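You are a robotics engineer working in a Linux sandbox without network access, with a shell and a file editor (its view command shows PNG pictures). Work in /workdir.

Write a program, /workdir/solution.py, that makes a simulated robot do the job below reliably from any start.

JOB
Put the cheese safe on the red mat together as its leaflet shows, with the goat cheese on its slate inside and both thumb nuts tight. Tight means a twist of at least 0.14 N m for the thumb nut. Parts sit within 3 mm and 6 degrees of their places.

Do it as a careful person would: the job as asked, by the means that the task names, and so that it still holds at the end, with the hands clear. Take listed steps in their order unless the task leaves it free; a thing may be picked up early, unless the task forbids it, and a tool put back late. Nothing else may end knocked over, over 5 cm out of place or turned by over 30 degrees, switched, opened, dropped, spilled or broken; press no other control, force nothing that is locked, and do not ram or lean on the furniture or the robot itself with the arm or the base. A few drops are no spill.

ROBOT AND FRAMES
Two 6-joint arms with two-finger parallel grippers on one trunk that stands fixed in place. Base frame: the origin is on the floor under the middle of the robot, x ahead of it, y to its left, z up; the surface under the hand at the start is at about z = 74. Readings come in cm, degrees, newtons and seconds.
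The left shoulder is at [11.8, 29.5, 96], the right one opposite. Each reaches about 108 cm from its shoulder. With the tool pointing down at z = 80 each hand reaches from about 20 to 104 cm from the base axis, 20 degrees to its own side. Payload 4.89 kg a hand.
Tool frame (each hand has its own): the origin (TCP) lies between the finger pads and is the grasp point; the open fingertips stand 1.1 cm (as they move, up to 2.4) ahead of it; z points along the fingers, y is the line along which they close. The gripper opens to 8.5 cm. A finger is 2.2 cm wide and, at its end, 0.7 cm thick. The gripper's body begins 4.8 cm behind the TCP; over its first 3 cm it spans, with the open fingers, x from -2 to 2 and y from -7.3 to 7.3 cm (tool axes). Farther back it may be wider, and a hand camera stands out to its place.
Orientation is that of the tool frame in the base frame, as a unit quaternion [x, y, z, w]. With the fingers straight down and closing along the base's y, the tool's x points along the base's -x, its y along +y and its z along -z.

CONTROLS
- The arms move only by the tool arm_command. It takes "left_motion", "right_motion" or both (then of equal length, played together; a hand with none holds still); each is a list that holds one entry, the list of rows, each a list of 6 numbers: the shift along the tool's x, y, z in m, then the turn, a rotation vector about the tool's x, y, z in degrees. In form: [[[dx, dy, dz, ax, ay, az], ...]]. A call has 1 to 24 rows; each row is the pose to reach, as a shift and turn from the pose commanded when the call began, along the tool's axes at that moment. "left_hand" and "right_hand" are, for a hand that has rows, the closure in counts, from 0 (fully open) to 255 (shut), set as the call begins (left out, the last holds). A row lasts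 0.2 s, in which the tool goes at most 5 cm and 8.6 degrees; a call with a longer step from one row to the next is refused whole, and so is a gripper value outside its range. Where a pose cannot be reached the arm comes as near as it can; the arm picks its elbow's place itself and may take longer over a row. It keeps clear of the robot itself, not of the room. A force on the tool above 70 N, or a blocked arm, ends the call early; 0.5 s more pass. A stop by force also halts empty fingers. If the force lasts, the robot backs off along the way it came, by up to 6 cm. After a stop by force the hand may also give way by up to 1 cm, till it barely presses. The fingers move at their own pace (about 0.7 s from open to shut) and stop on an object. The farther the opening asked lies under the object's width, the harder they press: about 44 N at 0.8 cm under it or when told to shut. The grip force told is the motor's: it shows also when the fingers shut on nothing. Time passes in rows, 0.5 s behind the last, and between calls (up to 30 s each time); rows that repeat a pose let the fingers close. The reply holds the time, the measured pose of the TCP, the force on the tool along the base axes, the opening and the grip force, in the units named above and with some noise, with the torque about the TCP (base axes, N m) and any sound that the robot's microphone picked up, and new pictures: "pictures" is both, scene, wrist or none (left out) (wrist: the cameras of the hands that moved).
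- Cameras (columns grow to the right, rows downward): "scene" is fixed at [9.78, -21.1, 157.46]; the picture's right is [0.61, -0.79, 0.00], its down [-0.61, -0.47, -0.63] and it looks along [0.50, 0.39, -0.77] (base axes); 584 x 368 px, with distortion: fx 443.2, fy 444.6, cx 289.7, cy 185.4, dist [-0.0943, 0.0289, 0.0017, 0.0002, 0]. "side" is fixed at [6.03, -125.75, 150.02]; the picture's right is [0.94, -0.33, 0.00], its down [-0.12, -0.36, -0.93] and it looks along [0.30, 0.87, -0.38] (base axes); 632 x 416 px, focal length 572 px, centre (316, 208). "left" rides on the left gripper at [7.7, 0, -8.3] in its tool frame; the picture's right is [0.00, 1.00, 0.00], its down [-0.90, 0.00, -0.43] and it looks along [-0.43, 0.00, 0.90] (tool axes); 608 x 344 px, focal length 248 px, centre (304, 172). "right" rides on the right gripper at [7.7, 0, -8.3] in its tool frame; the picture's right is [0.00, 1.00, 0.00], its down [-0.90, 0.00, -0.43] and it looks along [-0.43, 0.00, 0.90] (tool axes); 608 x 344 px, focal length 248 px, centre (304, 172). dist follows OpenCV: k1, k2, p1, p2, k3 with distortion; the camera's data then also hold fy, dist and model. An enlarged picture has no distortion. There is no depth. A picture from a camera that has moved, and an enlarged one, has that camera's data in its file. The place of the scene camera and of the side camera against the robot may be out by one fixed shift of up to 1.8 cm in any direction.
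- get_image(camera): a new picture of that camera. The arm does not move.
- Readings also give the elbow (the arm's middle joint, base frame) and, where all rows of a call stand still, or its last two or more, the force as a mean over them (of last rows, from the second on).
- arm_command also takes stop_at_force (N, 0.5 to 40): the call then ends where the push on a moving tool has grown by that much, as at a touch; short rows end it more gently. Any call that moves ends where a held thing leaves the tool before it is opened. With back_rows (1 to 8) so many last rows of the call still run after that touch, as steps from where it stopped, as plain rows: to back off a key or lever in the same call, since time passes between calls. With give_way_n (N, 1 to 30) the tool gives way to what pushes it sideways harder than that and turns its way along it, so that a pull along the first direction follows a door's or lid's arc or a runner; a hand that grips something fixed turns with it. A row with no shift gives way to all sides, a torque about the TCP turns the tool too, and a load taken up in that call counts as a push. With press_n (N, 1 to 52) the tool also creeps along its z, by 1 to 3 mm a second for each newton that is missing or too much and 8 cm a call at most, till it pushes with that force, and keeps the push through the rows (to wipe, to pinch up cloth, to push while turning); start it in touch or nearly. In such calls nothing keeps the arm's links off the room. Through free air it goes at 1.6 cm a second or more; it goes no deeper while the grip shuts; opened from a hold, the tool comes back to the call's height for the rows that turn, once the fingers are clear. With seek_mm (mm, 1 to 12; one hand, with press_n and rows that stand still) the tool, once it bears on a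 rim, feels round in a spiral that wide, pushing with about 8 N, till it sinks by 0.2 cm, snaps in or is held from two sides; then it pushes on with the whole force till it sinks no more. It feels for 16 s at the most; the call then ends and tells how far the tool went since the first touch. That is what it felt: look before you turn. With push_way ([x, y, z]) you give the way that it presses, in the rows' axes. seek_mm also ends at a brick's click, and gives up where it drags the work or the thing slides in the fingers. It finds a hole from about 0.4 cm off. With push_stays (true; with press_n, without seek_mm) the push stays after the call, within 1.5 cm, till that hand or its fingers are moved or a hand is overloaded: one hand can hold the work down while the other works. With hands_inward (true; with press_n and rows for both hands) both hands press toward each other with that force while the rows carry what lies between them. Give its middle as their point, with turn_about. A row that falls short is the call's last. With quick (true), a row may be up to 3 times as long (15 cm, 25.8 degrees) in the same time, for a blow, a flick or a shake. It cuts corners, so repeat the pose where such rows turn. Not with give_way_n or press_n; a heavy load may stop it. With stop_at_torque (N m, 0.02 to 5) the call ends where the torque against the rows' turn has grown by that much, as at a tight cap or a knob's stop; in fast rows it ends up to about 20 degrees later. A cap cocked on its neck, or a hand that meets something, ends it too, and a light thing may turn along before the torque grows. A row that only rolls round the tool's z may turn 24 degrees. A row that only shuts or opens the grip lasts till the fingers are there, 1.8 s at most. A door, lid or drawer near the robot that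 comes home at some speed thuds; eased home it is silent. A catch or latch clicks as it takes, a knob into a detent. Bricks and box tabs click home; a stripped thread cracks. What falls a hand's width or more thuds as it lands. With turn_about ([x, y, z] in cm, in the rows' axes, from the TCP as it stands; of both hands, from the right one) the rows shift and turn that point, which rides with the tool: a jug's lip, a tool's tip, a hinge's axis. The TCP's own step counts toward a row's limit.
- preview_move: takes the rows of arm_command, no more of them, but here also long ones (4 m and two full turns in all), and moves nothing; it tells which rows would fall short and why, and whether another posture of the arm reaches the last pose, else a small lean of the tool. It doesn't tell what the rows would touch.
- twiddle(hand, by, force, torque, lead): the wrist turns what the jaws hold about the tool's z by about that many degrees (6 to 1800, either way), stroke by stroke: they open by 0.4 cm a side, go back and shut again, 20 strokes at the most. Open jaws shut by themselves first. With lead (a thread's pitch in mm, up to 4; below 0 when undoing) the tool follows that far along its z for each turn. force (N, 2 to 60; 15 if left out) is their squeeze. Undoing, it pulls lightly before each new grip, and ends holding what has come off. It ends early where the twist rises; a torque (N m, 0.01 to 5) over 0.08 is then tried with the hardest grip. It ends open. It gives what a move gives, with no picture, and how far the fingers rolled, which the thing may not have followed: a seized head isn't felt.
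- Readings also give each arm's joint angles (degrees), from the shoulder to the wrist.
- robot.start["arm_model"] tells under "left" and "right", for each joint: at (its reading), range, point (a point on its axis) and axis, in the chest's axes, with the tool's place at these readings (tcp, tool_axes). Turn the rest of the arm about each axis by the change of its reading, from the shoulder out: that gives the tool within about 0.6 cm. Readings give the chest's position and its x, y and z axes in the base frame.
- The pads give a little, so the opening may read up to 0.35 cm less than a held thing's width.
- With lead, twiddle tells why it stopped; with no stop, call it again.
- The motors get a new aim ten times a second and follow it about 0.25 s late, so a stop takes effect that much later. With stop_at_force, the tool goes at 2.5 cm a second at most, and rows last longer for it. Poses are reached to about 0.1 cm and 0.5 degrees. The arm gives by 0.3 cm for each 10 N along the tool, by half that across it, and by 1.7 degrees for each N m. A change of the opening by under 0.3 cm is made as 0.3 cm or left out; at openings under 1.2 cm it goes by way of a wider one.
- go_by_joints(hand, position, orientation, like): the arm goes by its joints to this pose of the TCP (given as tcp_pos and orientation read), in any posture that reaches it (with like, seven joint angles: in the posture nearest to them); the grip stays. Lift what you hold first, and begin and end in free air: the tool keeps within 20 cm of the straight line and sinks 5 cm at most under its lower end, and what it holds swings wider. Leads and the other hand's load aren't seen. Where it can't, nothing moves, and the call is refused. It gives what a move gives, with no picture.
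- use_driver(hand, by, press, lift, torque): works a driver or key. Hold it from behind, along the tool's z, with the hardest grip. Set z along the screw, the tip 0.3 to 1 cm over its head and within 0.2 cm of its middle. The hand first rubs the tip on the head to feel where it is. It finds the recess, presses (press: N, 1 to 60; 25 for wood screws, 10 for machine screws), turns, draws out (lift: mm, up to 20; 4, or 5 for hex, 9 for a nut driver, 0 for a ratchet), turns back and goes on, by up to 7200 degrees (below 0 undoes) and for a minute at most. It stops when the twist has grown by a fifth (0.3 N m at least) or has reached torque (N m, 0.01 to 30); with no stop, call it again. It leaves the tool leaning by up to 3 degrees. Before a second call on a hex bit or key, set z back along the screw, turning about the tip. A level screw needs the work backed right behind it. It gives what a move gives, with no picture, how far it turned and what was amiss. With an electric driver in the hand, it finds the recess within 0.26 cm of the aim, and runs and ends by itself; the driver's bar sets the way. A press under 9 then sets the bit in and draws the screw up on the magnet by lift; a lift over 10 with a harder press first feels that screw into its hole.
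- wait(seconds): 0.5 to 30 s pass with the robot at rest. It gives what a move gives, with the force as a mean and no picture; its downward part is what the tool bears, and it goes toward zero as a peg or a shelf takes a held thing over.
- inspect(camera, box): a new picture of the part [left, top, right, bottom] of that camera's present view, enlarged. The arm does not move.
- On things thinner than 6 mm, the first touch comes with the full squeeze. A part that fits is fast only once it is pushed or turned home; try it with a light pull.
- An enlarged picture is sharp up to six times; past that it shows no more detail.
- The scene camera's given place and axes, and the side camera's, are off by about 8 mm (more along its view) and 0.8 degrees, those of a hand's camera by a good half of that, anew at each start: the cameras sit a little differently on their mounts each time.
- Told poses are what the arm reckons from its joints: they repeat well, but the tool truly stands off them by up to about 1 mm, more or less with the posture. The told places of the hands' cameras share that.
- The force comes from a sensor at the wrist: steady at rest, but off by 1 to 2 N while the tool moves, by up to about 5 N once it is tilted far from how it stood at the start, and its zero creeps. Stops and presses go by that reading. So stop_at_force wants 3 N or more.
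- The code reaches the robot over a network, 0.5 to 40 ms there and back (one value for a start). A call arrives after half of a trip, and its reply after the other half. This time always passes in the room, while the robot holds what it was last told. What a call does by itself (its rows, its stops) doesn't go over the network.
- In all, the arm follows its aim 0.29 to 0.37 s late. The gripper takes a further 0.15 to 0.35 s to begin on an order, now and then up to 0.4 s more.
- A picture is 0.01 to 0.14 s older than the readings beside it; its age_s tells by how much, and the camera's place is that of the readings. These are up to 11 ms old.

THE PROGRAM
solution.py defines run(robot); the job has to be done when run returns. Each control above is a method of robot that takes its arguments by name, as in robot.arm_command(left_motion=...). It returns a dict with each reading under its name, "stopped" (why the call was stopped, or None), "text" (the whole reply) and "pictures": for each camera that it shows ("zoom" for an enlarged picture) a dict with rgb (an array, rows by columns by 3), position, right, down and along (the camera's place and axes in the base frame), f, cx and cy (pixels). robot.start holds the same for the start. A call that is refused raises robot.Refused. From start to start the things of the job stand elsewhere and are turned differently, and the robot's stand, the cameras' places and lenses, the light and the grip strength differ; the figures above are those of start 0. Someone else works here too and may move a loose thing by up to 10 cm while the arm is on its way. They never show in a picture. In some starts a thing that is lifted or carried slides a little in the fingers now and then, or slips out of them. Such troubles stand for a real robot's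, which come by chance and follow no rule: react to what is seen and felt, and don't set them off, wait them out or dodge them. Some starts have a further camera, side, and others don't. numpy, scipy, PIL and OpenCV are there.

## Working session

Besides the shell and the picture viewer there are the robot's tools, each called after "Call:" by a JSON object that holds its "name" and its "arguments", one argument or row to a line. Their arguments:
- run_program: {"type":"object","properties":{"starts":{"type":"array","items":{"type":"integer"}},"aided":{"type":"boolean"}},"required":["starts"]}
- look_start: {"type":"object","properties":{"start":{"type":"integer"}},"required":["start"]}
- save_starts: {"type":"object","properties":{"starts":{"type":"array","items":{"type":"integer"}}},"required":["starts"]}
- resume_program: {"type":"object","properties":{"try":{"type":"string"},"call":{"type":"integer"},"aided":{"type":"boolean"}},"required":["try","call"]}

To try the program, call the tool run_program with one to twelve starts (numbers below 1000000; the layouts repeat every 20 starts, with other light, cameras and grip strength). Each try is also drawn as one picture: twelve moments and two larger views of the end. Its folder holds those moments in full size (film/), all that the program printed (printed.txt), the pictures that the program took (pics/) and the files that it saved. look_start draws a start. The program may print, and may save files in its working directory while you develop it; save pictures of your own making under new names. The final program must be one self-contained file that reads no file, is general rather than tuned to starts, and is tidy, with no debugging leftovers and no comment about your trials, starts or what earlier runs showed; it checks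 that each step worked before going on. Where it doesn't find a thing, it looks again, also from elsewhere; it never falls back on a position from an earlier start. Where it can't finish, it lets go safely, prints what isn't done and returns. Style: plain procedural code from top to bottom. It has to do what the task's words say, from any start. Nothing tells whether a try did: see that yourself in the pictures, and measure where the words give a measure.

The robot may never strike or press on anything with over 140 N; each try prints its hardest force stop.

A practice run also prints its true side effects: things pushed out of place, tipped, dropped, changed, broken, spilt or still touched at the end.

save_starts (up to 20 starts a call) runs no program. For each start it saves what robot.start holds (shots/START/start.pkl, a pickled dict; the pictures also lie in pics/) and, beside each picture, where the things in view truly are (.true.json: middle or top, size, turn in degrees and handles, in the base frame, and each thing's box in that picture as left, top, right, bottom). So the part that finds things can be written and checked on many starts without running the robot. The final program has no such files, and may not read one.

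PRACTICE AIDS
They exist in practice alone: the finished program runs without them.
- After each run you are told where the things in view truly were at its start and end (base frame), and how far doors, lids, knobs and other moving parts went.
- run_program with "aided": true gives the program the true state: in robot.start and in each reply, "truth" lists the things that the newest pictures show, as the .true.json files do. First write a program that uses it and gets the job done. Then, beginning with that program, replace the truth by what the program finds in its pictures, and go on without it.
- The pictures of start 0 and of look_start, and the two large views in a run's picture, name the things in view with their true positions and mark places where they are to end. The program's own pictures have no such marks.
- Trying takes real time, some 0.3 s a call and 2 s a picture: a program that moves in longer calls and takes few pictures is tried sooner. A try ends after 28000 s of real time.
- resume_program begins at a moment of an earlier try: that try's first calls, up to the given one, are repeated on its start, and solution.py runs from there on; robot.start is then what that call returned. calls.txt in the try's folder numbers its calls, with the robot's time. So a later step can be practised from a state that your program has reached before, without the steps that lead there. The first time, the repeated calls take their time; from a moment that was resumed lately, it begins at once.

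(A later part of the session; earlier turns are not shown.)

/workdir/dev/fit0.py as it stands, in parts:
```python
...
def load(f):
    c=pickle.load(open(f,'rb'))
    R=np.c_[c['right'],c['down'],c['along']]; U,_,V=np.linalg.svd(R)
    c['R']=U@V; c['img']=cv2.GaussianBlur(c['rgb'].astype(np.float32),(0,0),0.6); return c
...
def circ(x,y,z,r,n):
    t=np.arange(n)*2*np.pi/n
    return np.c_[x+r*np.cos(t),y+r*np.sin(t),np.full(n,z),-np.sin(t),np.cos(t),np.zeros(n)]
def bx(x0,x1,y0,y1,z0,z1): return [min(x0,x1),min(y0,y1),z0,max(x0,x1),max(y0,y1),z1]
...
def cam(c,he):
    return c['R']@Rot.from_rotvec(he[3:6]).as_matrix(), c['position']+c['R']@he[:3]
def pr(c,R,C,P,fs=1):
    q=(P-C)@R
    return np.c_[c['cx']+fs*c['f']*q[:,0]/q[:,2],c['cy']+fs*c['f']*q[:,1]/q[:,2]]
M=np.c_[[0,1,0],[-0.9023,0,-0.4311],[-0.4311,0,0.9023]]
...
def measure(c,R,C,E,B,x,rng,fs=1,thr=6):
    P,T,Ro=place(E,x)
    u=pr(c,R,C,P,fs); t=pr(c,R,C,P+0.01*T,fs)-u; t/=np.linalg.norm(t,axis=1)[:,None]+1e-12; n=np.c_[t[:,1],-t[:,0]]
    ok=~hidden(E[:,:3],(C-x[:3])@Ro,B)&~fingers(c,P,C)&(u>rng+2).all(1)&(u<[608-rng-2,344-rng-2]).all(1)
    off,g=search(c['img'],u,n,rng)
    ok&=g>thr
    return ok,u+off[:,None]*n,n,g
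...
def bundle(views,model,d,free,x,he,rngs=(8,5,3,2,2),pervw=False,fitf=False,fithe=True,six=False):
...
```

Call:
{"name": "run_program", "arguments": {
  "starts": [0,1],
  "aided": true
}}

```text
start 0: the program ran to its end; ended at 216 s after 162 calls; force stops 0; side effects: none; picture: runs/008_start0/film.png
truly, at the start (base frame, cm): cheese safe frame middle [59.1, 4.6, 79.7], turned -97.0 degrees; cheese slate middle [72.5, 7.5, 74.6], turned 19.0 degrees; goat cheese box middle [67.3, 25.4, 75.4], turned 100.0 degrees; gauze panel middle [42.4, 21.6, 78.7], turned -90.0 degrees; gauze panel middle [46.6, 21.6, 78.7], turned -90.0 degrees; gauze panel middle [50.8, 21.6, 78.7], turned -90.0 degrees; gauze panel middle [55.0, 21.6, 78.7], turned -90.0 degrees; cheese safe roof middle [39.5, -4.3, 75.6], turned -142.0 degrees; thumb nut middle [42.5, 10.0, 74.8], turned 132.0 degrees; thumb nut middle [71.2, -3.4, 74.8], turned 21.0 degrees; small valve middle [51.0, 40.0, 77.7], turned -125.0 degrees; small valve middle [57.0, 40.0, 77.7], turned -40.0 degrees; valve amplifier middle [57.5, 55.0, 78.3], turned -90.0 degrees; short valve holder middle [54.0, 40.0, 74.8], turned -90.0 degrees; control knob middle [51.0, 33.7, 74.9], turned -30.0 degrees; transformer cover middle [68.0, 38.5, 76.3], turned -90.0 degrees
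truly, at the end (base frame, cm): cheese safe frame middle [59.1, 4.6, 79.7], turned -97.0 degrees; cheese slate middle [72.5, 7.5, 74.6], turned 19.0 degrees; goat cheese box middle [67.3, 25.4, 75.4], turned 100.0 degrees; gauze panel middle [42.4, 21.6, 78.7], turned -90.0 degrees; gauze panel middle [46.6, 21.6, 78.7], turned -90.0 degrees; gauze panel middle [50.8, 21.6, 78.7], turned -90.0 degrees; gauze panel middle [55.0, 21.6, 78.7], turned -90.0 degrees; cheese safe roof middle [39.5, -4.3, 75.6], turned -142.0 degrees; thumb nut middle [42.5, 10.0, 74.8], turned 132.0 degrees; thumb nut middle [71.2, -3.4, 74.8], turned 21.0 degrees; panel holder middle [48.7, 21.6, 74.8], turned -90.0 degrees; grinding cone middle [52.0, -35.0, 74.9], turned -90.0 degrees; control knob middle [57.5, 33.7, 74.9], turned -130.0 degrees; leaflet middle [89.1, 3.0, 87.3], turned -91.0 degrees; grinder spring middle [54.0, -28.5, 75.0], turned -90.0 degrees; control knob middle [51.0, 33.7, 74.9], turned -30.0 degrees

start 1: the program ran to its end; ended at 208 s after 162 calls; force stops 0; side effects: none; picture: runs/008_start1/film.png
truly, at the start (base frame, cm): cheese safe frame middle [62.1, -2.0, 79.7], turned -85.0 degrees; cheese slate middle [67.4, -27.7, 74.6], turned -142.0 degrees; goat cheese box middle [70.2, -18.1, 75.4], turned -33.0 degrees; gauze panel middle [54.1, 16.2, 78.7], turned -104.0 degrees; gauze panel middle [58.2, 15.2, 78.7], turned -104.0 degrees; gauze panel middle [62.2, 14.2, 78.7], turned -104.0 degrees; gauze panel middle [66.3, 13.2, 78.7], turned -104.0 degrees; cheese safe roof middle [51.8, -19.0, 75.6], turned -160.0 degrees; thumb nut middle [63.3, -15.5, 74.8], turned -63.0 degrees; thumb nut middle [35.0, 7.0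, 74.8], turned -9.0 degrees; transformer cover middle [68.0, 33.5, 76.3], turned -90.0 degrees; small valve middle [57.0, 35.0, 77.7], turned -40.0 degrees; control knob middle [57.5, 28.7, 74.9], turned -130.0 degrees; small valve middle [51.0, 35.0, 77.7], turned -125.0 degrees; short valve holder middle [54.0, 35.0, 74.8], turned -90.0 degrees; control knob middle [51.0, 28.7, 74.9], turned -30.0 degrees
truly, at the end (base frame, cm): cheese safe frame middle [62.1, -2.0, 79.7], turned -85.0 degrees; cheese slate middle [67.4, -27.7, 74.6], turned -142.0 degrees; goat cheese box middle [70.2, -18.1, 75.4], turned -33.0 degrees; gauze panel middle [54.1, 16.2, 78.7], turned -104.0 degrees; gauze panel middle [58.2, 15.2, 78.7], turned -104.0 degrees; gauze panel middle [62.2, 14.2, 78.7], turned -104.0 degrees; gauze panel middle [66.3, 13.2, 78.7], turned -104.0 degrees; cheese safe roof middle [51.8, -19.0, 75.6], turned -160.0 degrees; thumb nut middle [63.3, -15.5, 74.8], turned -63.0 degrees; thumb nut middle [35.0, 7.0, 74.8], turned -9.0 degrees; panel holder middle [60.2, 14.7, 74.8], turned -104.0 degrees; control knob middle [57.5, 28.7, 74.9], turned -130.0 degrees; control knob middle [51.0, 28.7, 74.9], turned -30.0 degrees; small valve middle [57.0, 35.0, 77.7], turned -40.0 degrees; transformer cover middle [68.0, 33.5, 76.3], turned -90.0 degrees; grinder spring middle [54.0, -33.5, 75.0], turned -90.0 degrees
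```

```bash
cd /workdir; python3 - <<'E'
import numpy as np,cv2,glob
np.set_printoptions(precision=3,suppress=True,linewidth=200)
ims=[]
for f in sorted(glob.glob('runs/*/q.npy')):
    q=np.load(f); row=[]
    for k in range(4):
        a=q[k*40:k*40+40]; e=a[:,4:7]-a[:,1:4]; print(f,a[0,0],e.mean(0),e.std(0))
        dm=np.diff(a[:,4:7],axis=0)
        best=max(((abs(np.exp(2j*np.pi*(dm[:,0]*np.cos(t)+dm[:,1]*np.sin(t))/s).mean()),np.degrees(t),s) for t in np.radians(np.arange(0,180,.5)) for s in np.arange(.05,.16,.001)))
        bz=max(((abs(np.exp(2j*np.pi*dm[:,2]/s).mean()),s) for s in np.arange(.05,.16,.001)))
        print('  lattice',np.array(best),np.array(bz))
        im=np.full((400,400,3),255,np.uint8)
        for p in dm: cv2.circle(im,(int(200+p[0]*200/(2.2*a[0,0])),int(200-p[1]*200/(2.2*a[0,0]))),3,(0,0,0),-1)
        for p in e-e.mean(0): cv2.circle(im,(int(200+p[0]*2000),int(200-p[1]*2000)),2,(0,0,255),-1)
        row.append(im)
    ims.append(np.hstack(row))
cv2.imwrite('/tmp/m.png',np.vstack(ims))
E
```

```text
runs/008_start0/q.npy 0.1 [ 0.106  0.028 -0.012] [0.033 0.026 0.023]
  lattice [ 0.77 40.    0.09] [0.559 0.097]
runs/008_start0/q.npy 0.25 [ 0.115  0.042 -0.009] [0.024 0.028 0.032]
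  lattice [  0.494 172.5     0.074] [0.385 0.145]
runs/008_start0/q.npy 0.6 [ 0.097  0.02  -0.019] [0.03  0.023 0.027]
  lattice [  0.483 119.5     0.108] [0.383 0.085]
runs/008_start0/q.npy 1.5 [ 0.077 -0.018 -0.005] [0.021 0.027 0.024]
  lattice [ 0.501 48.     0.054] [0.484 0.102]
runs/008_start1/q.npy 0.1 [-0.004 -0.015  0.005] [0.032 0.027 0.031]
  lattice [  0.565 117.      0.11 ] [0.533 0.099]
runs/008_start1/q.npy 0.25 [ 0.007 -0.007  0.01 ] [0.029 0.029 0.03 ]
  lattice [ 0.553 28.5    0.105] [0.639 0.104]
runs/008_start1/q.npy 0.6 [-0.009 -0.027  0.01 ] [0.029 0.032 0.025]
  lattice [ 0.543 29.5    0.103] [0.363 0.111]
runs/008_start1/q.npy 1.5 [-0.035 -0.051  0.024] [0.024 0.025 0.025]
  lattice [ 0.518 49.     0.09 ] [0.317 0.102]
```

View /tmp/m.png

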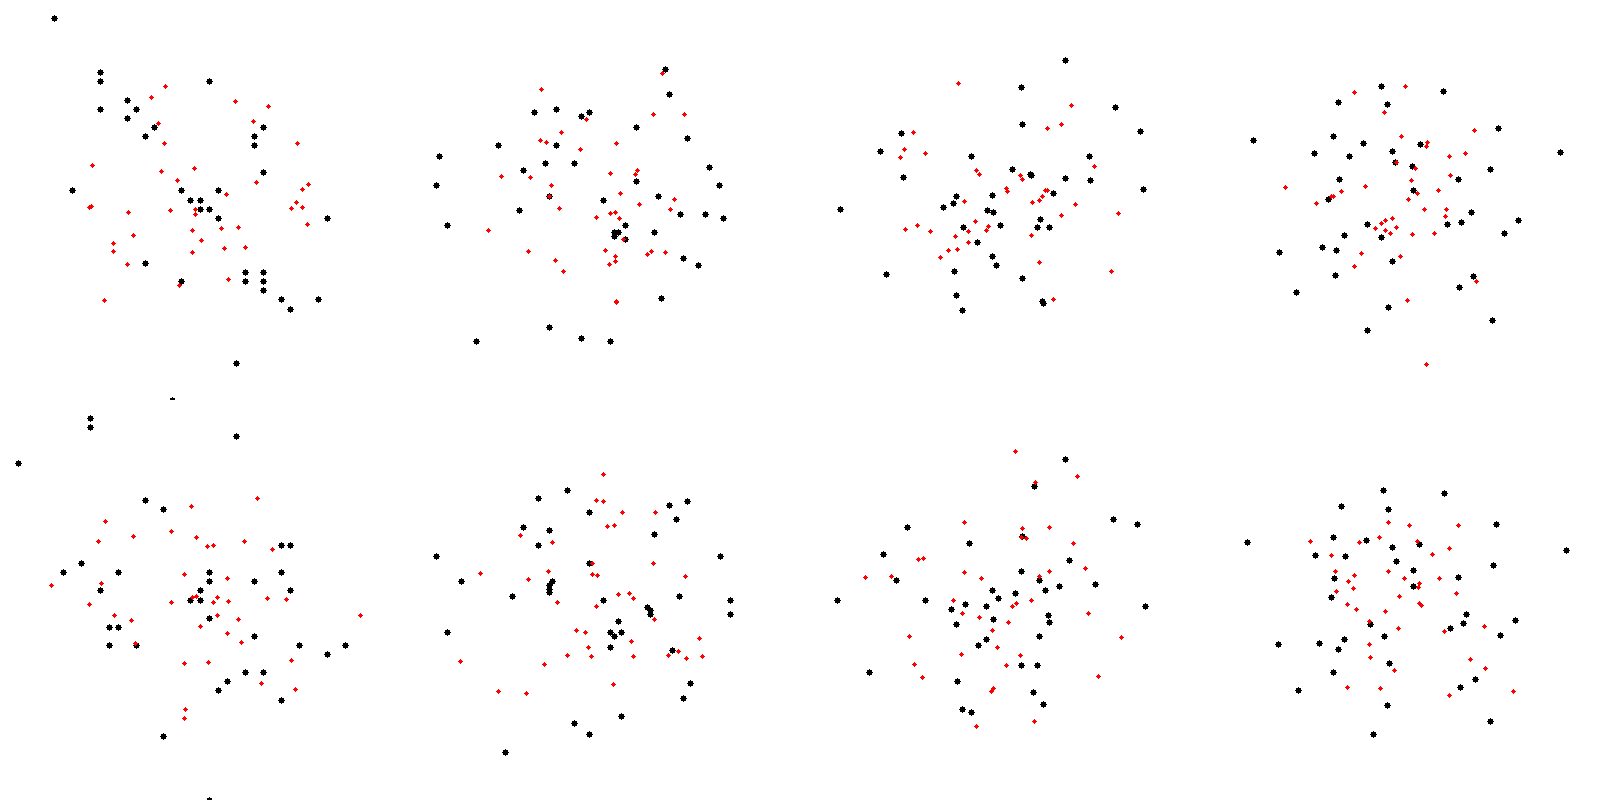

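```bash
cd /workdir; cat > /tmp/a.py <<'E'
import sys; sys.path.insert(0,'/workdir/dev')
from fit0 import *
D='/workdir/runs/004_start0/'
he,hel,d=pickle.load(open('/workdir/dev/he0.pkl','rb'))
d=dict(a=6.4,hb=1.2,c=5.45,gc=5.25,k=.65,g=.4,rd=.5,hp=9.8,hr=9.8,re=2.86)
for pre,h0,x0 in (('fr',he,[59.1,4.5,74,-96.9]),('lfr',hel,[59.15,4.75,74,-96.8])):
  for mode in ('cam','tcp'):
    Z=[load(D+f'{pre}{i}z.pkl') for i in range(10)]; x=np.array(x0)
    if mode=='tcp':
        b=0
        for c in Z:
            p=np.array(c['reading'][c['hand']+'_tcp_pos'])+c['R']@M.T@[7.7,0,-8.3]; b=b+(p-c['position'])/10; c['position']=p
        x[:3]+=b
    print(pre,mode); bundle(Z,frame,d,[],x,h0,rngs=(2,2))
# radial profiles
def radial(fn,he,P,rmax):
    c=load(D+fn); R,C=cam(c,he); rs=np.arange(0,rmax,.01); t=np.linspace(0,2*np.pi,90)
    X=np.array(P)+np.stack([rs[:,None]*np.cos(t),rs[:,None]*np.sin(t),0*rs[:,None]*t],-1)
    u=pr(c,R,C,X.reshape(-1,3)).reshape(len(rs),-1,2).astype(np.float32)-.5
    pf=cv2.remap(c['img'],u[...,0],u[...,1],cv2.INTER_LINEAR)
    g=np.median(np.linalg.norm(pf[2:]-pf[:-2],axis=2),axis=1)
    print(fn,[(round(rs[i+1],2),round(float(g[i]),1)) for i in range(1,len(g)-1) if g[i]>=g[i-1] and g[i]>g[i+1] and g[i]>3])
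def fitdisc(fs,he,x,r,h):
    V=[load(D+f) for f in fs]; p=np.array([*x,h,r],float)
    for rng in (5,3,2):
        ms=[measure(c,*cam(c,he),circ(0,0,0,p[3],60),[bx(0,.01,0,.01,-9,-8)],np.r_[p[:3],0],rng) for c in V]
        def res(p): return np.concatenate([((pr(c,*cam(c,he),circ(*p,60)[:,:3])-q)*n).sum(1)[ok] for c,(ok,q,n,g) in zip(V,ms)])
        p=least_squares(res,p,loss='cauchy',f_scale=.5).x
    print(fs[0],p); return p
p=fitdisc([f'ch{i}z.pkl' for i in range(3)],hel,[67.38,25.52],2.04,76.78)
for i in range(3): radial(f'ch{i}z.pkl',hel,p[:3],2.7)
he=np.array([-.235,.33,.63,*np.radians([.17,.34,.04])])
p=fitdisc([f'nu{i}z.pkl' for i in range(3)],he,[42.48,9.89],.9,75.7)
for i in range(3): radial(f'nu{i}z.pkl',he,p[:3],1.4)
fitdisc([f'nu{i}z.pkl' for i in range(3)],he,p[:2],1.08,p[2]-.2)
p=fitdisc([f'ro{i}z.pkl' for i in range(8)],he,[39.49,-4.48],1.3,77.3)
for k in range(4):
    a=np.radians(-142.07+45+90*k); fitdisc([f'ro{i}z.pkl' for i in range(8)],he,[39.49+7.65*np.cos(a),-4.485+7.65*np.sin(a)],.35,75.0)
E
python3 /tmp/a.py
```

```text
fr cam
x [ 59.105   4.491  74.011 -96.835] he [-0.243  0.308  0.681] [0.187 0.35  0.001] f 1.0 {} mad 0.28 4320
fr tcp
x [ 59.139   4.617  73.966 -96.648] he [-0.272  0.323  0.663] [ 0.194  0.414 -0.17 ] f 1.0 {} mad 0.289 4323
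lfr cam
x [ 59.17    4.736  74.015 -96.773] he [-0.487 -0.23   0.065] [ 0.155 -0.332  0.057] f 1.0 {} mad 0.217 4410
lfr tcp
x [ 59.217   4.73   73.985 -96.635] he [-0.522 -0.238  0.089] [ 0.161 -0.269 -0.071] f 1.0 {} mad 0.244 4407
ch0z.pkl [67.314 25.532 76.812  2.02 ]
ch0z.pkl [(np.float64(0.42), 3.2), (np.float64(0.45), 4.1), (np.float64(0.49), 7.8), (np.float64(0.53), 7.1), (np.float64(0.55), 11.0), (np.float64(0.64), 7.0), (np.float64(0.67), 4.5), (np.float64(0.69), 4.6), (np.float64(0.71), 4.3), (np.float64(0.75), 4.4), (np.float64(0.78), 4.8), (np.float64(1.85), 81.8), (np.float64(2.02), 81.6), (np.float64(2.2), 43.0), (np.float64(2.35), 39.3)]
ch1z.pkl [(np.float64(0.5), 6.5), (np.float64(0.52), 8.4), (np.float64(0.56), 11.3), (np.float64(0.62), 6.8), (np.float64(0.65), 6.5), (np.float64(0.68), 4.5), (np.float64(0.7), 4.7), (np.float64(0.74), 4.4), (np.float64(0.78), 5.5), (np.float64(1.85), 90.2), (np.float64(2.02), 92.2), (np.float64(2.2), 49.7), (np.float64(2.29), 3.3), (np.float64(2.35), 54.4)]
ch2z.pkl [(np.float64(0.5), 5.8), (np.float64(0.54), 10.7), (np.float64(0.58), 8.2), (np.float64(0.61), 6.0), (np.float64(0.63), 6.6), (np.float64(0.65), 6.7), (np.float64(0.69), 6.3), (np.float64(0.73), 4.0), (np.float64(0.77), 5.2), (np.float64(0.8), 3.8), (np.float64(0.84), 3.3), (np.float64(1.85), 83.1), (np.float64(2.02), 82.8), (np.float64(2.19), 43.6), (np.float64(2.37), 31.4)]
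nu0z.pkl [42.479  9.886 75.658  0.905]
nu0z.pkl [(np.float64(0.9), 15.9), (np.float64(1.03), 6.8), (np.float64(1.07), 3.1)]
nu1z.pkl [(np.float64(0.9), 10.1), (np.float64(0.97), 5.5)]
nu2z.pkl [(np.float64(0.91), 117.6), (np.float64(1.0), 5.6), (np.float64(1.03), 8.6)]
nu0z.pkl [42.47   9.884 75.493  1.082]
ro0z.pkl [39.502 -4.491 77.027  1.291]
ro0z.pkl [ 38.565 -12.057  74.966   0.336]
ro0z.pkl [47.079 -5.425 74.975  0.33 ]
ro0z.pkl [40.438  3.091 74.943  0.338]
ro0z.pkl [31.94  -3.56  74.987  0.339]
```

```bash
cd /workdir; ls; ls dev runs; cat dev/lib0.py; cat dev/fit0.py
```

```text
dev
pics
runs
shots
solution.py
start0
dev:
fit0.py
he0.pkl
lib0.py
mont.py

runs:
002_start0
003_start0
004_start0
005_start0
006_start0
007_start0
008_start0
008_start1
import numpy as np, cv2, pickle
from scipy.spatial.transform import Rotation as Rot, Slerp
S={}
def init(robot):
    S['r']=robot; S['last']=robot.start
    for h in('left','right'):
        S[h]=meas(h)
def meas(h,r=None):
    r=r or S['last']
    return np.array(r[h+'_tcp_pos'],float),Rot.from_quat(r[h+'_orientation']).as_matrix()
def down(yaw=0,pitch=0):
    return Rot.from_euler('z',yaw,degrees=True).as_matrix()@Rot.from_euler('y',-pitch,degrees=True).as_matrix()@np.diag([-1.,1,-1])
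def move(h,p,R=None,step=4.0,ang=8.0,hold=0,**kw):
    p0,R0=S[h]; p=np.array(p,float); R=R0 if R is None else R
    rv=Rot.from_matrix(R0.T@R).as_rotvec(degrees=True)
    n=max(1,int(np.ceil(max(np.linalg.norm(p-p0)/step,np.linalg.norm(rv)/ang))))
    poses=[(p0+(p-p0)*i/n,R0@Rot.from_rotvec(rv*i/n,degrees=True).as_matrix()) for i in range(1,n+1)]+[(p,R)]*hold
    while poses:
        part,poses=poses[:24],poses[24:]
        p0,R0=S[h]
        rows=[[*map(float,R0.T@(q-p0)/100),*map(float,Rot.from_matrix(R0.T@Q).as_rotvec(degrees=True))] for q,Q in part]
        k=dict(kw)
        if poses: k.pop('pictures',None)
        r=S['r'].arm_command(**{h+'_motion':[rows]},**k); S['last']=r
        S[h]=part[-1]
        if r['stopped']:
            print('STOP',r['stopped']); S[h]=meas(h); break
    return r
def save(name,pic):
    cv2.imwrite(name+'.png',pic['rgb'][:,:,::-1]); pickle.dump(pic,open(name+'.pkl','wb'))
def proj(c,P):
    d=np.asarray(P,float)-c['position']
    z=d@c['along']
    return np.stack([c['cx']+c['f']*(d@c['right'])/z,c['cy']+c['f']*(d@c['down'])/z],-1)
def zoom(cam,c,P,rad):
    u=proj(c,P); z=(np.asarray(P)-c['position'])@c['along']; k=rad*c['f']/z
    H,W=c['rgb'].shape[:2]
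    box=[int(max(0,u[0]-k)),int(max(0,u[1]-k)),int(min(W,u[0]+k)),int(min(H,u[1]+k))]
    r=S['r'].inspect(camera=cam,box=box)
    return r['pictures']['zoom']
def aim(h,P,dist,yaw,tilt):
    R=down(yaw,tilt-25.54)
    ax=R@np.array([-0.4311,0,0.9023]); C=np.array(P)-ax*dist
    return C-R@np.array([7.7,0,-8.3]),R
def rec(name,h,r,cam=None):
    c=dict(r['pictures'][cam or h]); c['reading']={k:v for k,v in r.items() if k not in('pictures','text')}; c['hand']=h
    save(name,c); return c
def zrec(name,h,c,P,rad):
    z=zoom(h,c,P,rad); z=dict(z); z['reading']=c['reading']; z['hand']=h; save(name,z)
def yawto(h,p,yaw,tilt=0,**kw):
    y0=S.get('yaw'+h,0)
    p0=S[h][0]
    n=int(abs(yaw-y0)//120)+1
    for i in range(1,n+1):
        r=move(h,p0+(np.array(p)-p0)*i/n,down(y0+(yaw-y0)*i/n,tilt),**(kw if i==n else {}))
    S['yaw'+h]=yaw
    return r
import numpy as np, cv2, pickle
from scipy.spatial.transform import Rotation as Rot
from scipy.optimize import least_squares
np.set_printoptions(precision=3,suppress=True,linewidth=200)
def load(f):
    c=pickle.load(open(f,'rb'))
    R=np.c_[c['right'],c['down'],c['along']]; U,_,V=np.linalg.svd(R)
    c['R']=U@V; c['img']=cv2.GaussianBlur(c['rgb'].astype(np.float32),(0,0),0.6); return c
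def seg(a,b,n):
    a=np.array(a,float);b=np.array(b,float); t=(np.arange(n)+.5)/n
    t=0.5+(t-0.5)*0.85
    return np.c_[a+t[:,None]*(b-a),np.tile((b-a)/np.linalg.norm(b-a),(n,1))]
def poly(xy,z,n):
    return np.vstack([seg([*xy[i],z],[*xy[(i+1)%len(xy)],z],n) for i in range(len(xy))])
def sq(a,z,n,b=None):
    b=b or a
    return poly([(a,b),(-a,b),(-a,-b),(a,-b)],z,n)
def circ(x,y,z,r,n):
    t=np.arange(n)*2*np.pi/n
    return np.c_[x+r*np.cos(t),y+r*np.sin(t),np.full(n,z),-np.sin(t),np.cos(t),np.zeros(n)]
def bx(x0,x1,y0,y1,z0,z1): return [min(x0,x1),min(y0,y1),z0,max(x0,x1),max(y0,y1),z1]
def hidden(P,C,B,eps=0.012):
    B=np.array(B,float).reshape(-1,6)
    d=C-P; d=np.where(abs(d)<1e-9,1e-9,d)
    t0=(B[None,:,:3]+eps-P[:,None])/d[:,None]; t1=(B[None,:,3:]-eps-P[:,None])/d[:,None]
    lo=np.minimum(t0,t1).max(2); hi=np.maximum(t0,t1).min(2)
    return ((hi>np.maximum(lo,0))&(lo<1)).any(1)
def cam(c,he):
    return c['R']@Rot.from_rotvec(he[3:6]).as_matrix(), c['position']+c['R']@he[:3]
def pr(c,R,C,P,fs=1):
    q=(P-C)@R
    return np.c_[c['cx']+fs*c['f']*q[:,0]/q[:,2],c['cy']+fs*c['f']*q[:,1]/q[:,2]]
M=np.c_[[0,1,0],[-0.9023,0,-0.4311],[-0.4311,0,0.9023]]
def fingers(c,P,C):
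    if 'reading' not in c: return np.zeros(len(P),bool)
    Rt=c['R']@M.T; pt=c['position']-Rt@[7.7,0,-8.3]; o=c['reading'][c['hand']+'_opening']/2
    B=[bx(-1.5,1.5,s*(o-.4),s*(o+1.5),-3,2.6) for s in(1,-1)]+[bx(-2.3,2.3,s*(o-.4),s*7.5,-6,-0.5) for s in(1,-1)]
    return hidden((P-pt)@Rt,(C-pt)@Rt,B)
def search(img,u,n,rng):
    s=np.arange(-rng-1,rng+1.01,0.25); t=np.c_[-n[:,1],n[:,0]]
    prof=0
    for k in(-1,0,1):
        X=u[:,None]+s[None,:,None]*n[:,None]+k*t[:,None]-0.5
        prof=prof+cv2.remap(img,X[...,0].astype(np.float32),X[...,1].astype(np.float32),cv2.INTER_CUBIC)/3
    g=np.linalg.norm(prof[:,4:]-prof[:,:-4],axis=2); ss=s[2:-2]
    w=g*np.exp(-0.5*(ss/(rng*0.8))**2)
    pk=np.zeros_like(g,bool); pk[:,1:-1]=(g[:,1:-1]>=g[:,:-2])&(g[:,1:-1]>g[:,2:])
    i=np.clip((w*pk).argmax(1),2,g.shape[1]-3); k=np.arange(len(u))
    a,b,c=g[k,i-2],g[k,i],g[k,i+2]
    off=ss[i]+0.5*np.clip(0.5*(a-c)/np.minimum(a-2*b+c,-1e-6),-1,1)
    return off,b*pk[k,i]
def place(E,x):
    R=Rot.from_euler('ZYX',[x[3],x[4] if len(x)>4 else 0,x[5] if len(x)>4 else 0],degrees=True).as_matrix()
    return E[:,:3]@R.T+x[:3],E[:,3:]@R.T,R
def measure(c,R,C,E,B,x,rng,fs=1,thr=6):
    P,T,Ro=place(E,x)
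    u=pr(c,R,C,P,fs); t=pr(c,R,C,P+0.01*T,fs)-u; t/=np.linalg.norm(t,axis=1)[:,None]+1e-12; n=np.c_[t[:,1],-t[:,0]]
    ok=~hidden(E[:,:3],(C-x[:3])@Ro,B)&~fingers(c,P,C)&(u>rng+2).all(1)&(u<[608-rng-2,344-rng-2]).all(1)
    off,g=search(c['img'],u,n,rng)
    ok&=g>thr
    return ok,u+off[:,None]*n,n,g
def draw(c,u,q=None,k=2):
    im=cv2.resize(c['rgb'][:,:,::-1],None,fx=k,fy=k,interpolation=cv2.INTER_CUBIC)
    for p in u: cv2.circle(im,(int((p[0]*k-.5)*16),int((p[1]*k-.5)*16)),14,(0,255,0),-1,cv2.LINE_AA,4)
    if q is not None:
        for p in q: cv2.circle(im,(int((p[0]*k-.5)*16),int((p[1]*k-.5)*16)),10,(255,0,255),-1,cv2.LINE_AA,4)
    return im
def roof(d):
    E=[sq(d['a'],d['t'],24)]+[circ(sx*d['c'],sy*d['c'],d['t'],d['r'],12) for sx in(1,-1) for sy in(1,-1)]
    return np.vstack(E),[bx(-d['a'],d['a'],-d['a'],d['a'],0,d['t']),bx(-1.4,1.4,-1.4,1.4,0,3.3)]
def frame(d):
    a,hb,c,k,g,rd,hp=d['a'],d['hb'],d['c'],d['k'],d['g'],d['rd'],d['hp']
    E=[sq(a,hb,24),sq(d['re'],hb,12)]; B=[bx(-a,a,-a,a,0,hb)]
    o,i,r=c+k,c-k,c-k-rd; hr=d['hr']; cs=c; c=d['gc']
    for sx in(1,-1):
        for sy in(1,-1):
            def s(p,q,n,z0=hr,z1=None): E.append(seg([sx*p[0],sy*p[1],z0],[sx*q[0],sy*q[1],z0 if z1 is None else z1],n))
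            s((o,o),(i,o),5,hp); s((o,o),(o,i),5,hp)
            s((i,c-g),(i,c+g),3,hp); s((c-g,i),(c+g,i),3,hp)
            for f in(lambda p:p,lambda p:p[::-1]):
                s(f((i,o)),f((r,o)),2); s(f((r,o)),f((r,c+g)),2); s(f((r,c+g)),f((i,c+g)),2)
                s(f((i,c-g)),f((r,c-g)),2); s(f((r,c-g)),f((r,r)),2)
                s(f((r,o)),f((r,o)),16,hb,hr)
                B.append(bx(*np.array([f((r,c+g)),f((i+.1,o))]).T.ravel()*[sx,sx,sy,sy],0,hr))
            s((o,o),(o,o),16,hb,hp); s((r,r),(r,r),16,hb,hr)
            B+=[bx(sx*i,sx*o,sy*i,sy*o,0,hp),bx(sx*r,sx*(c-g),sy*r,sy*(c-g),0,hr),bx(sx*(cs-.35),sx*(cs+.35),sy*(cs-.35),sy*(cs+.35),0,11.6 if sx*sy>0 else 10.8)]
    return np.vstack(E),B
def bundle(views,model,d,free,x,he,rngs=(8,5,3,2,2),pervw=False,fitf=False,fithe=True,six=False):
    d=dict(d); x=np.array(x,float); he=np.array(he,float); nv=len(views); dv=np.zeros((nv,6)); fs=1.
    nx=len(x)
    def unpack(p):
        dd=dict(d); dd.update(zip(free,p[nx+7:nx+7+len(free)]))
        return p[:nx],p[nx:nx+6],p[nx+6],dd,(p[nx+7+len(free):].reshape(-1,6) if pervw else dv)
    def cv(c,he,e):
        R,C=cam(c,he); return Rot.from_rotvec(e[3:]).as_matrix()@R,C+e[:3]
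    he0=he.copy()
    for rng in rngs:
        E,B=model(d); ms=[measure(c,*cv(c,he,e),E,B,x,rng*(c['f']/248)**.5,fs) for c,e in zip(views,dv)]
        def res(p):
            x_,he_,fs_,dd,dv_=unpack(p); P=place(model(dd)[0],x_)[0]; out=[]
            for c,e,(ok,q,n,g) in zip(views,dv_,ms):
                out.append(((pr(c,*cv(c,he_,e),P[ok],fs_)-q[ok])*n[ok]).sum(1)*np.minimum(g[ok]/20,1)**.5)
            out.append([(fs_-1)*(1 if fitf else 1e4)]); out.append((he_-he0)*(0.1 if fithe else 1e4))
            if pervw: out.append((dv_/[.05,.05,.05,.002,.002,.002]*.3).ravel())
            return np.concatenate(out)
        p=np.r_[x,he,fs,[d[k] for k in free],dv.ravel() if pervw else []]
        for it in range(4):
            r=res(p); J=np.array([(res(p+1e-5*np.eye(len(p))[i])-r)/1e-5 for i in range(len(p))]).T
            w=1/(1+(r/(rng*0.2))**2); w[sum(m[0].sum() for m in ms):]=1
            p=p-np.linalg.solve(J.T@(J*w[:,None])+1e-6*np.eye(len(p)),J.T@(w*r))
        x,he,fs,d,dv=unpack(p)
    r=res(p)
    print('x',x,'he',he[:3],np.degrees(he[3:]),'f',round(fs,4),{k:round(float(d[k]),3) for k in free},'mad',np.median(abs(r)).round(3),len(r))
    if pervw: print(np.c_[dv[:,:3],np.degrees(dv[:,3:])])
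    E,B=model(d); P=place(E,x)[0]
    ims=[draw(c,pr(c,*cv(c,he,e),P[m[0]],fs),m[1][m[0]]) for c,e,m in zip(views,dv,ms)]
    return d,x,he,ims

def panel(d):
    w,t,h,b=d['w'],d['t'],d['h'],d['b']
    E=[sq(w,h,12,t)]
    for sx in(1,-1):
        for sy in(1,-1):
            E.append(seg([sx*w,sy*t,1.2],[sx*w,sy*t,h],12))
            E.append(seg([sx*(w-b),sy*t,b],[sx*(w-b),sy*t,h-b],10))
        E.append(seg([-(w-b),sx*t,h-b],[w-b,sx*t,h-b],10))
    return np.vstack(E),[bx(-w,w,-t,t,h-b,h),bx(-w,w,-t,t,0,b),bx(-w,-w+b,-t,t,0,h),bx(w,w-b,-t,t,0,h),bx(-5,5,3.8,4.6,0,h),bx(-5,5,-4.6,-3.8,0,h)]
def slate(d): return sq(d['a'],d['h'],20),[bx(-d['a'],d['a'],-d['a'],d['a'],0,d['h'])]
def disc(d): return circ(0,0,d['h'],d['r'],40),[bx(-.1,.1,-.1,.1,0,.1)]
```

```bash
cd /workdir; cat solution.py | head -80; ls shots/0 shots/0/pics; cat shots/0/pics/*right*.true.json | head -150
```

```text
import numpy as np, cv2, pickle
from scipy.spatial.transform import Rotation as Rot, Slerp
S={}
def init(robot):
    S['r']=robot; S['last']=robot.start
    for h in('left','right'):
        S[h]=meas(h)
def meas(h,r=None):
    r=r or S['last']
    return np.array(r[h+'_tcp_pos'],float),Rot.from_quat(r[h+'_orientation']).as_matrix()
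def down(yaw=0,pitch=0):
    return Rot.from_euler('z',yaw,degrees=True).as_matrix()@Rot.from_euler('y',-pitch,degrees=True).as_matrix()@np.diag([-1.,1,-1])
def move(h,p,R=None,step=4.0,ang=8.0,hold=0,**kw):
    p0,R0=S[h]; p=np.array(p,float); R=R0 if R is None else R
    rv=Rot.from_matrix(R0.T@R).as_rotvec(degrees=True)
    n=max(1,int(np.ceil(max(np.linalg.norm(p-p0)/step,np.linalg.norm(rv)/ang))))
    poses=[(p0+(p-p0)*i/n,R0@Rot.from_rotvec(rv*i/n,degrees=True).as_matrix()) for i in range(1,n+1)]+[(p,R)]*hold
    while poses:
        part,poses=poses[:24],poses[24:]
        p0,R0=S[h]
        rows=[[*map(float,R0.T@(q-p0)/100),*map(float,Rot.from_matrix(R0.T@Q).as_rotvec(degrees=True))] for q,Q in part]
        k=dict(kw)
        if poses: k.pop('pictures',None)
        r=S['r'].arm_command(**{h+'_motion':[rows]},**k); S['last']=r
        S[h]=part[-1]
        if r['stopped']:
            print('STOP',r['stopped']); S[h]=meas(h); break
    return r
def save(name,pic):
    cv2.imwrite(name+'.png',pic['rgb'][:,:,::-1]); pickle.dump(pic,open(name+'.pkl','wb'))
def proj(c,P):
    d=np.asarray(P,float)-c['position']
    z=d@c['along']
    return np.stack([c['cx']+c['f']*(d@c['right'])/z,c['cy']+c['f']*(d@c['down'])/z],-1)
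def zoom(cam,c,P,rad):
    u=proj(c,P); z=(np.asarray(P)-c['position'])@c['along']; k=rad*c['f']/z
    H,W=c['rgb'].shape[:2]
    box=[int(max(0,u[0]-k)),int(max(0,u[1]-k)),int(min(W,u[0]+k)),int(min(H,u[1]+k))]
    r=S['r'].inspect(camera=cam,box=box)
    return r['pictures']['zoom']
def aim(h,P,dist,yaw,tilt):
    R=down(yaw,tilt-25.54)
    ax=R@np.array([-0.4311,0,0.9023]); C=np.array(P)-ax*dist
    return C-R@np.array([7.7,0,-8.3]),R
def rec(name,h,r,cam=None):
    c=dict(r['pictures'][cam or h]); c['reading']={k:v for k,v in r.items() if k not in('pictures','text')}; c['hand']=h
    save(name,c); return c
def zrec(name,h,c,P,rad):
    z=zoom(h,c,P,rad); z=dict(z); z['reading']=c['reading']; z['hand']=h; save(name,z)
def yawto(h,p,yaw,tilt=0,**kw):
    y0=S.get('yaw'+h,0)
    p0=S[h][0]
    n=int(abs(yaw-y0)//120)+1
    for i in range(1,n+1):
        r=move(h,p0+(np.array(p)-p0)*i/n,down(y0+(yaw-y0)*i/n,tilt),**(kw if i==n else {}))
    S['yaw'+h]=yaw
    return r
def run(robot):
    init(robot); h='left'
    S[h]=(S[h][0],down())
    move('right',[45,-35,105])
    p0=np.array([60,10,95.]); move(h,p0,down(0),hold=0)
    rng=np.random.default_rng(0); out=[]
    cur=np.zeros(3)
    for scale in (0.1,0.25,0.6,1.5):
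        for i in range(40):
            d=rng.uniform(-1,1,3)*scale
            r=move(h,p0+d,step=10,hold=2)
            out.append([scale,*d,*(meas(h)[0]-p0),*r[h+'_joint angles']])
    np.save('q.npy',out)
shots/0:
pics
start.pkl

shots/0/pics:
000_left.json
000_left.png
000_left.true.json
000_right.json
000_right.png
000_right.true.json
000_scene.json
000_scene.png
000_scene.true.json
000_side.json
000_side.png
000_side.true.json
{"time_s": 0.0, "things": [{"name": "cheese safe frame", "centre": [59.1, 4.6, 79.7], "size": [12.8, 12.8, 11.4], "yaw": -97.0, "tilt": 0, "foot_top_z": [74.0, 85.4], "box": [312, 78, 431, 187]}, {"name": "cheese slate", "centre": [72.5, 7.5, 74.6], "size": [5.6, 5.6, 1.3], "yaw": 19.0, "tilt": 0, "foot_top_z": [74.0, 75.3], "box": [346, 177, 384, 212]}, {"name": "goat cheese box", "centre": [67.3, 25.4, 75.4], "size": [4.8, 4.8, 2.8], "yaw": 100.0, "tilt": 0, "foot_top_z": [74.0, 76.8], "box": [453, 156, 490, 187]}, {"name": "gauze panel", "centre": [42.4, 21.6, 78.7], "size": [9.5, 0.7, 8.5], "yaw": -90.0, "tilt": 0, "foot_top_z": [74.5, 83.0], "box": [460, 0, 550, 5]}, {"name": "gauze panel", "centre": [46.6, 21.6, 78.7], "size": [9.5, 0.7, 8.5], "yaw": -90.0, "tilt": 0, "foot_top_z": [74.5, 83.0], "box": [452, 29, 574, 40]}, {"name": "gauze panel", "centre": [50.8, 21.6, 78.7], "size": [9.5, 0.7, 8.5], "yaw": -90.0, "tilt": 0, "foot_top_z": [74.5, 83.0], "box": [445, 67, 557, 76]}, {"name": "gauze panel", "centre": [55.0, 21.6, 78.7], "size": [9.5, 0.7, 8.5], "yaw": -90.0, "tilt": 0, "foot_top_z": [74.5, 83.0], "box": [438, 96, 543, 111]}, {"name": "cheese safe roof", "centre": [39.5, -4.3, 75.6], "size": [12.8, 12.8, 3.2], "yaw": -142.0, "tilt": 0, "foot_top_z": [74.0, 77.2], "box": [257, 0, 353, 52]}, {"name": "thumb nut", "centre": [42.5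, 10.0, 74.8], "size": [2.2, 2.2, 1.6], "yaw": 132.0, "tilt": 0, "foot_top_z": [74.0, 75.6], "box": [398, 0, 417, 13]}, {"name": "thumb nut", "centre": [71.2, -3.4, 74.8], "size": [2.2, 2.2, 1.6], "yaw": 21.0, "tilt": 0, "foot_top_z": [74.0, 75.6], "box": [301, 183, 313, 196]}, {"name": "small valve", "centre": [51.0, 40.0, 77.7], "size": [2.3, 2.3, 6.3], "yaw": -125.0, "tilt": 0, "foot_top_z": [74.6, 80.9], "box": [594, 63, 608, 81]}, {"name": "small valve", "centre": [57.0, 40.0, 77.7], "size": [2.3, 2.3, 6.3], "yaw": -40.0, "tilt": 0, "foot_top_z": [74.6, 80.9], "box": [575, 105, 608, 126]}, {"name": "valve amplifier", "centre": [57.5, 55.0, 78.3], "size": [19.0, 13.6, 8.6], "yaw": -90.0, "tilt": 0, "foot_top_z": [74.0, 82.6], "box": [588, 124, 608, 160]}, {"name": "short valve holder", "centre": [54.0, 40.0, 74.8], "size": [3.8, 10.0, 1.6], "yaw": -90.0, "tilt": 0, "foot_top_z": [74.0, 75.6], "box": [556, 57, 608, 125]}, {"name": "control knob", "centre": [51.0, 33.7, 74.9], "size": [2.6, 2.6, 1.7], "yaw": -30.0, "tilt": 0, "foot_top_z": [74.0, 75.7], "box": [541, 62, 568, 80]}, {"name": "transformer cover", "centre": [68.0, 38.5, 76.3], "size": [5.6, 5.0, 4.7], "yaw": -90.0, "tilt": 0, "foot_top_z": [74.0, 78.7], "box": [516, 159, 584, 196]}]}
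```

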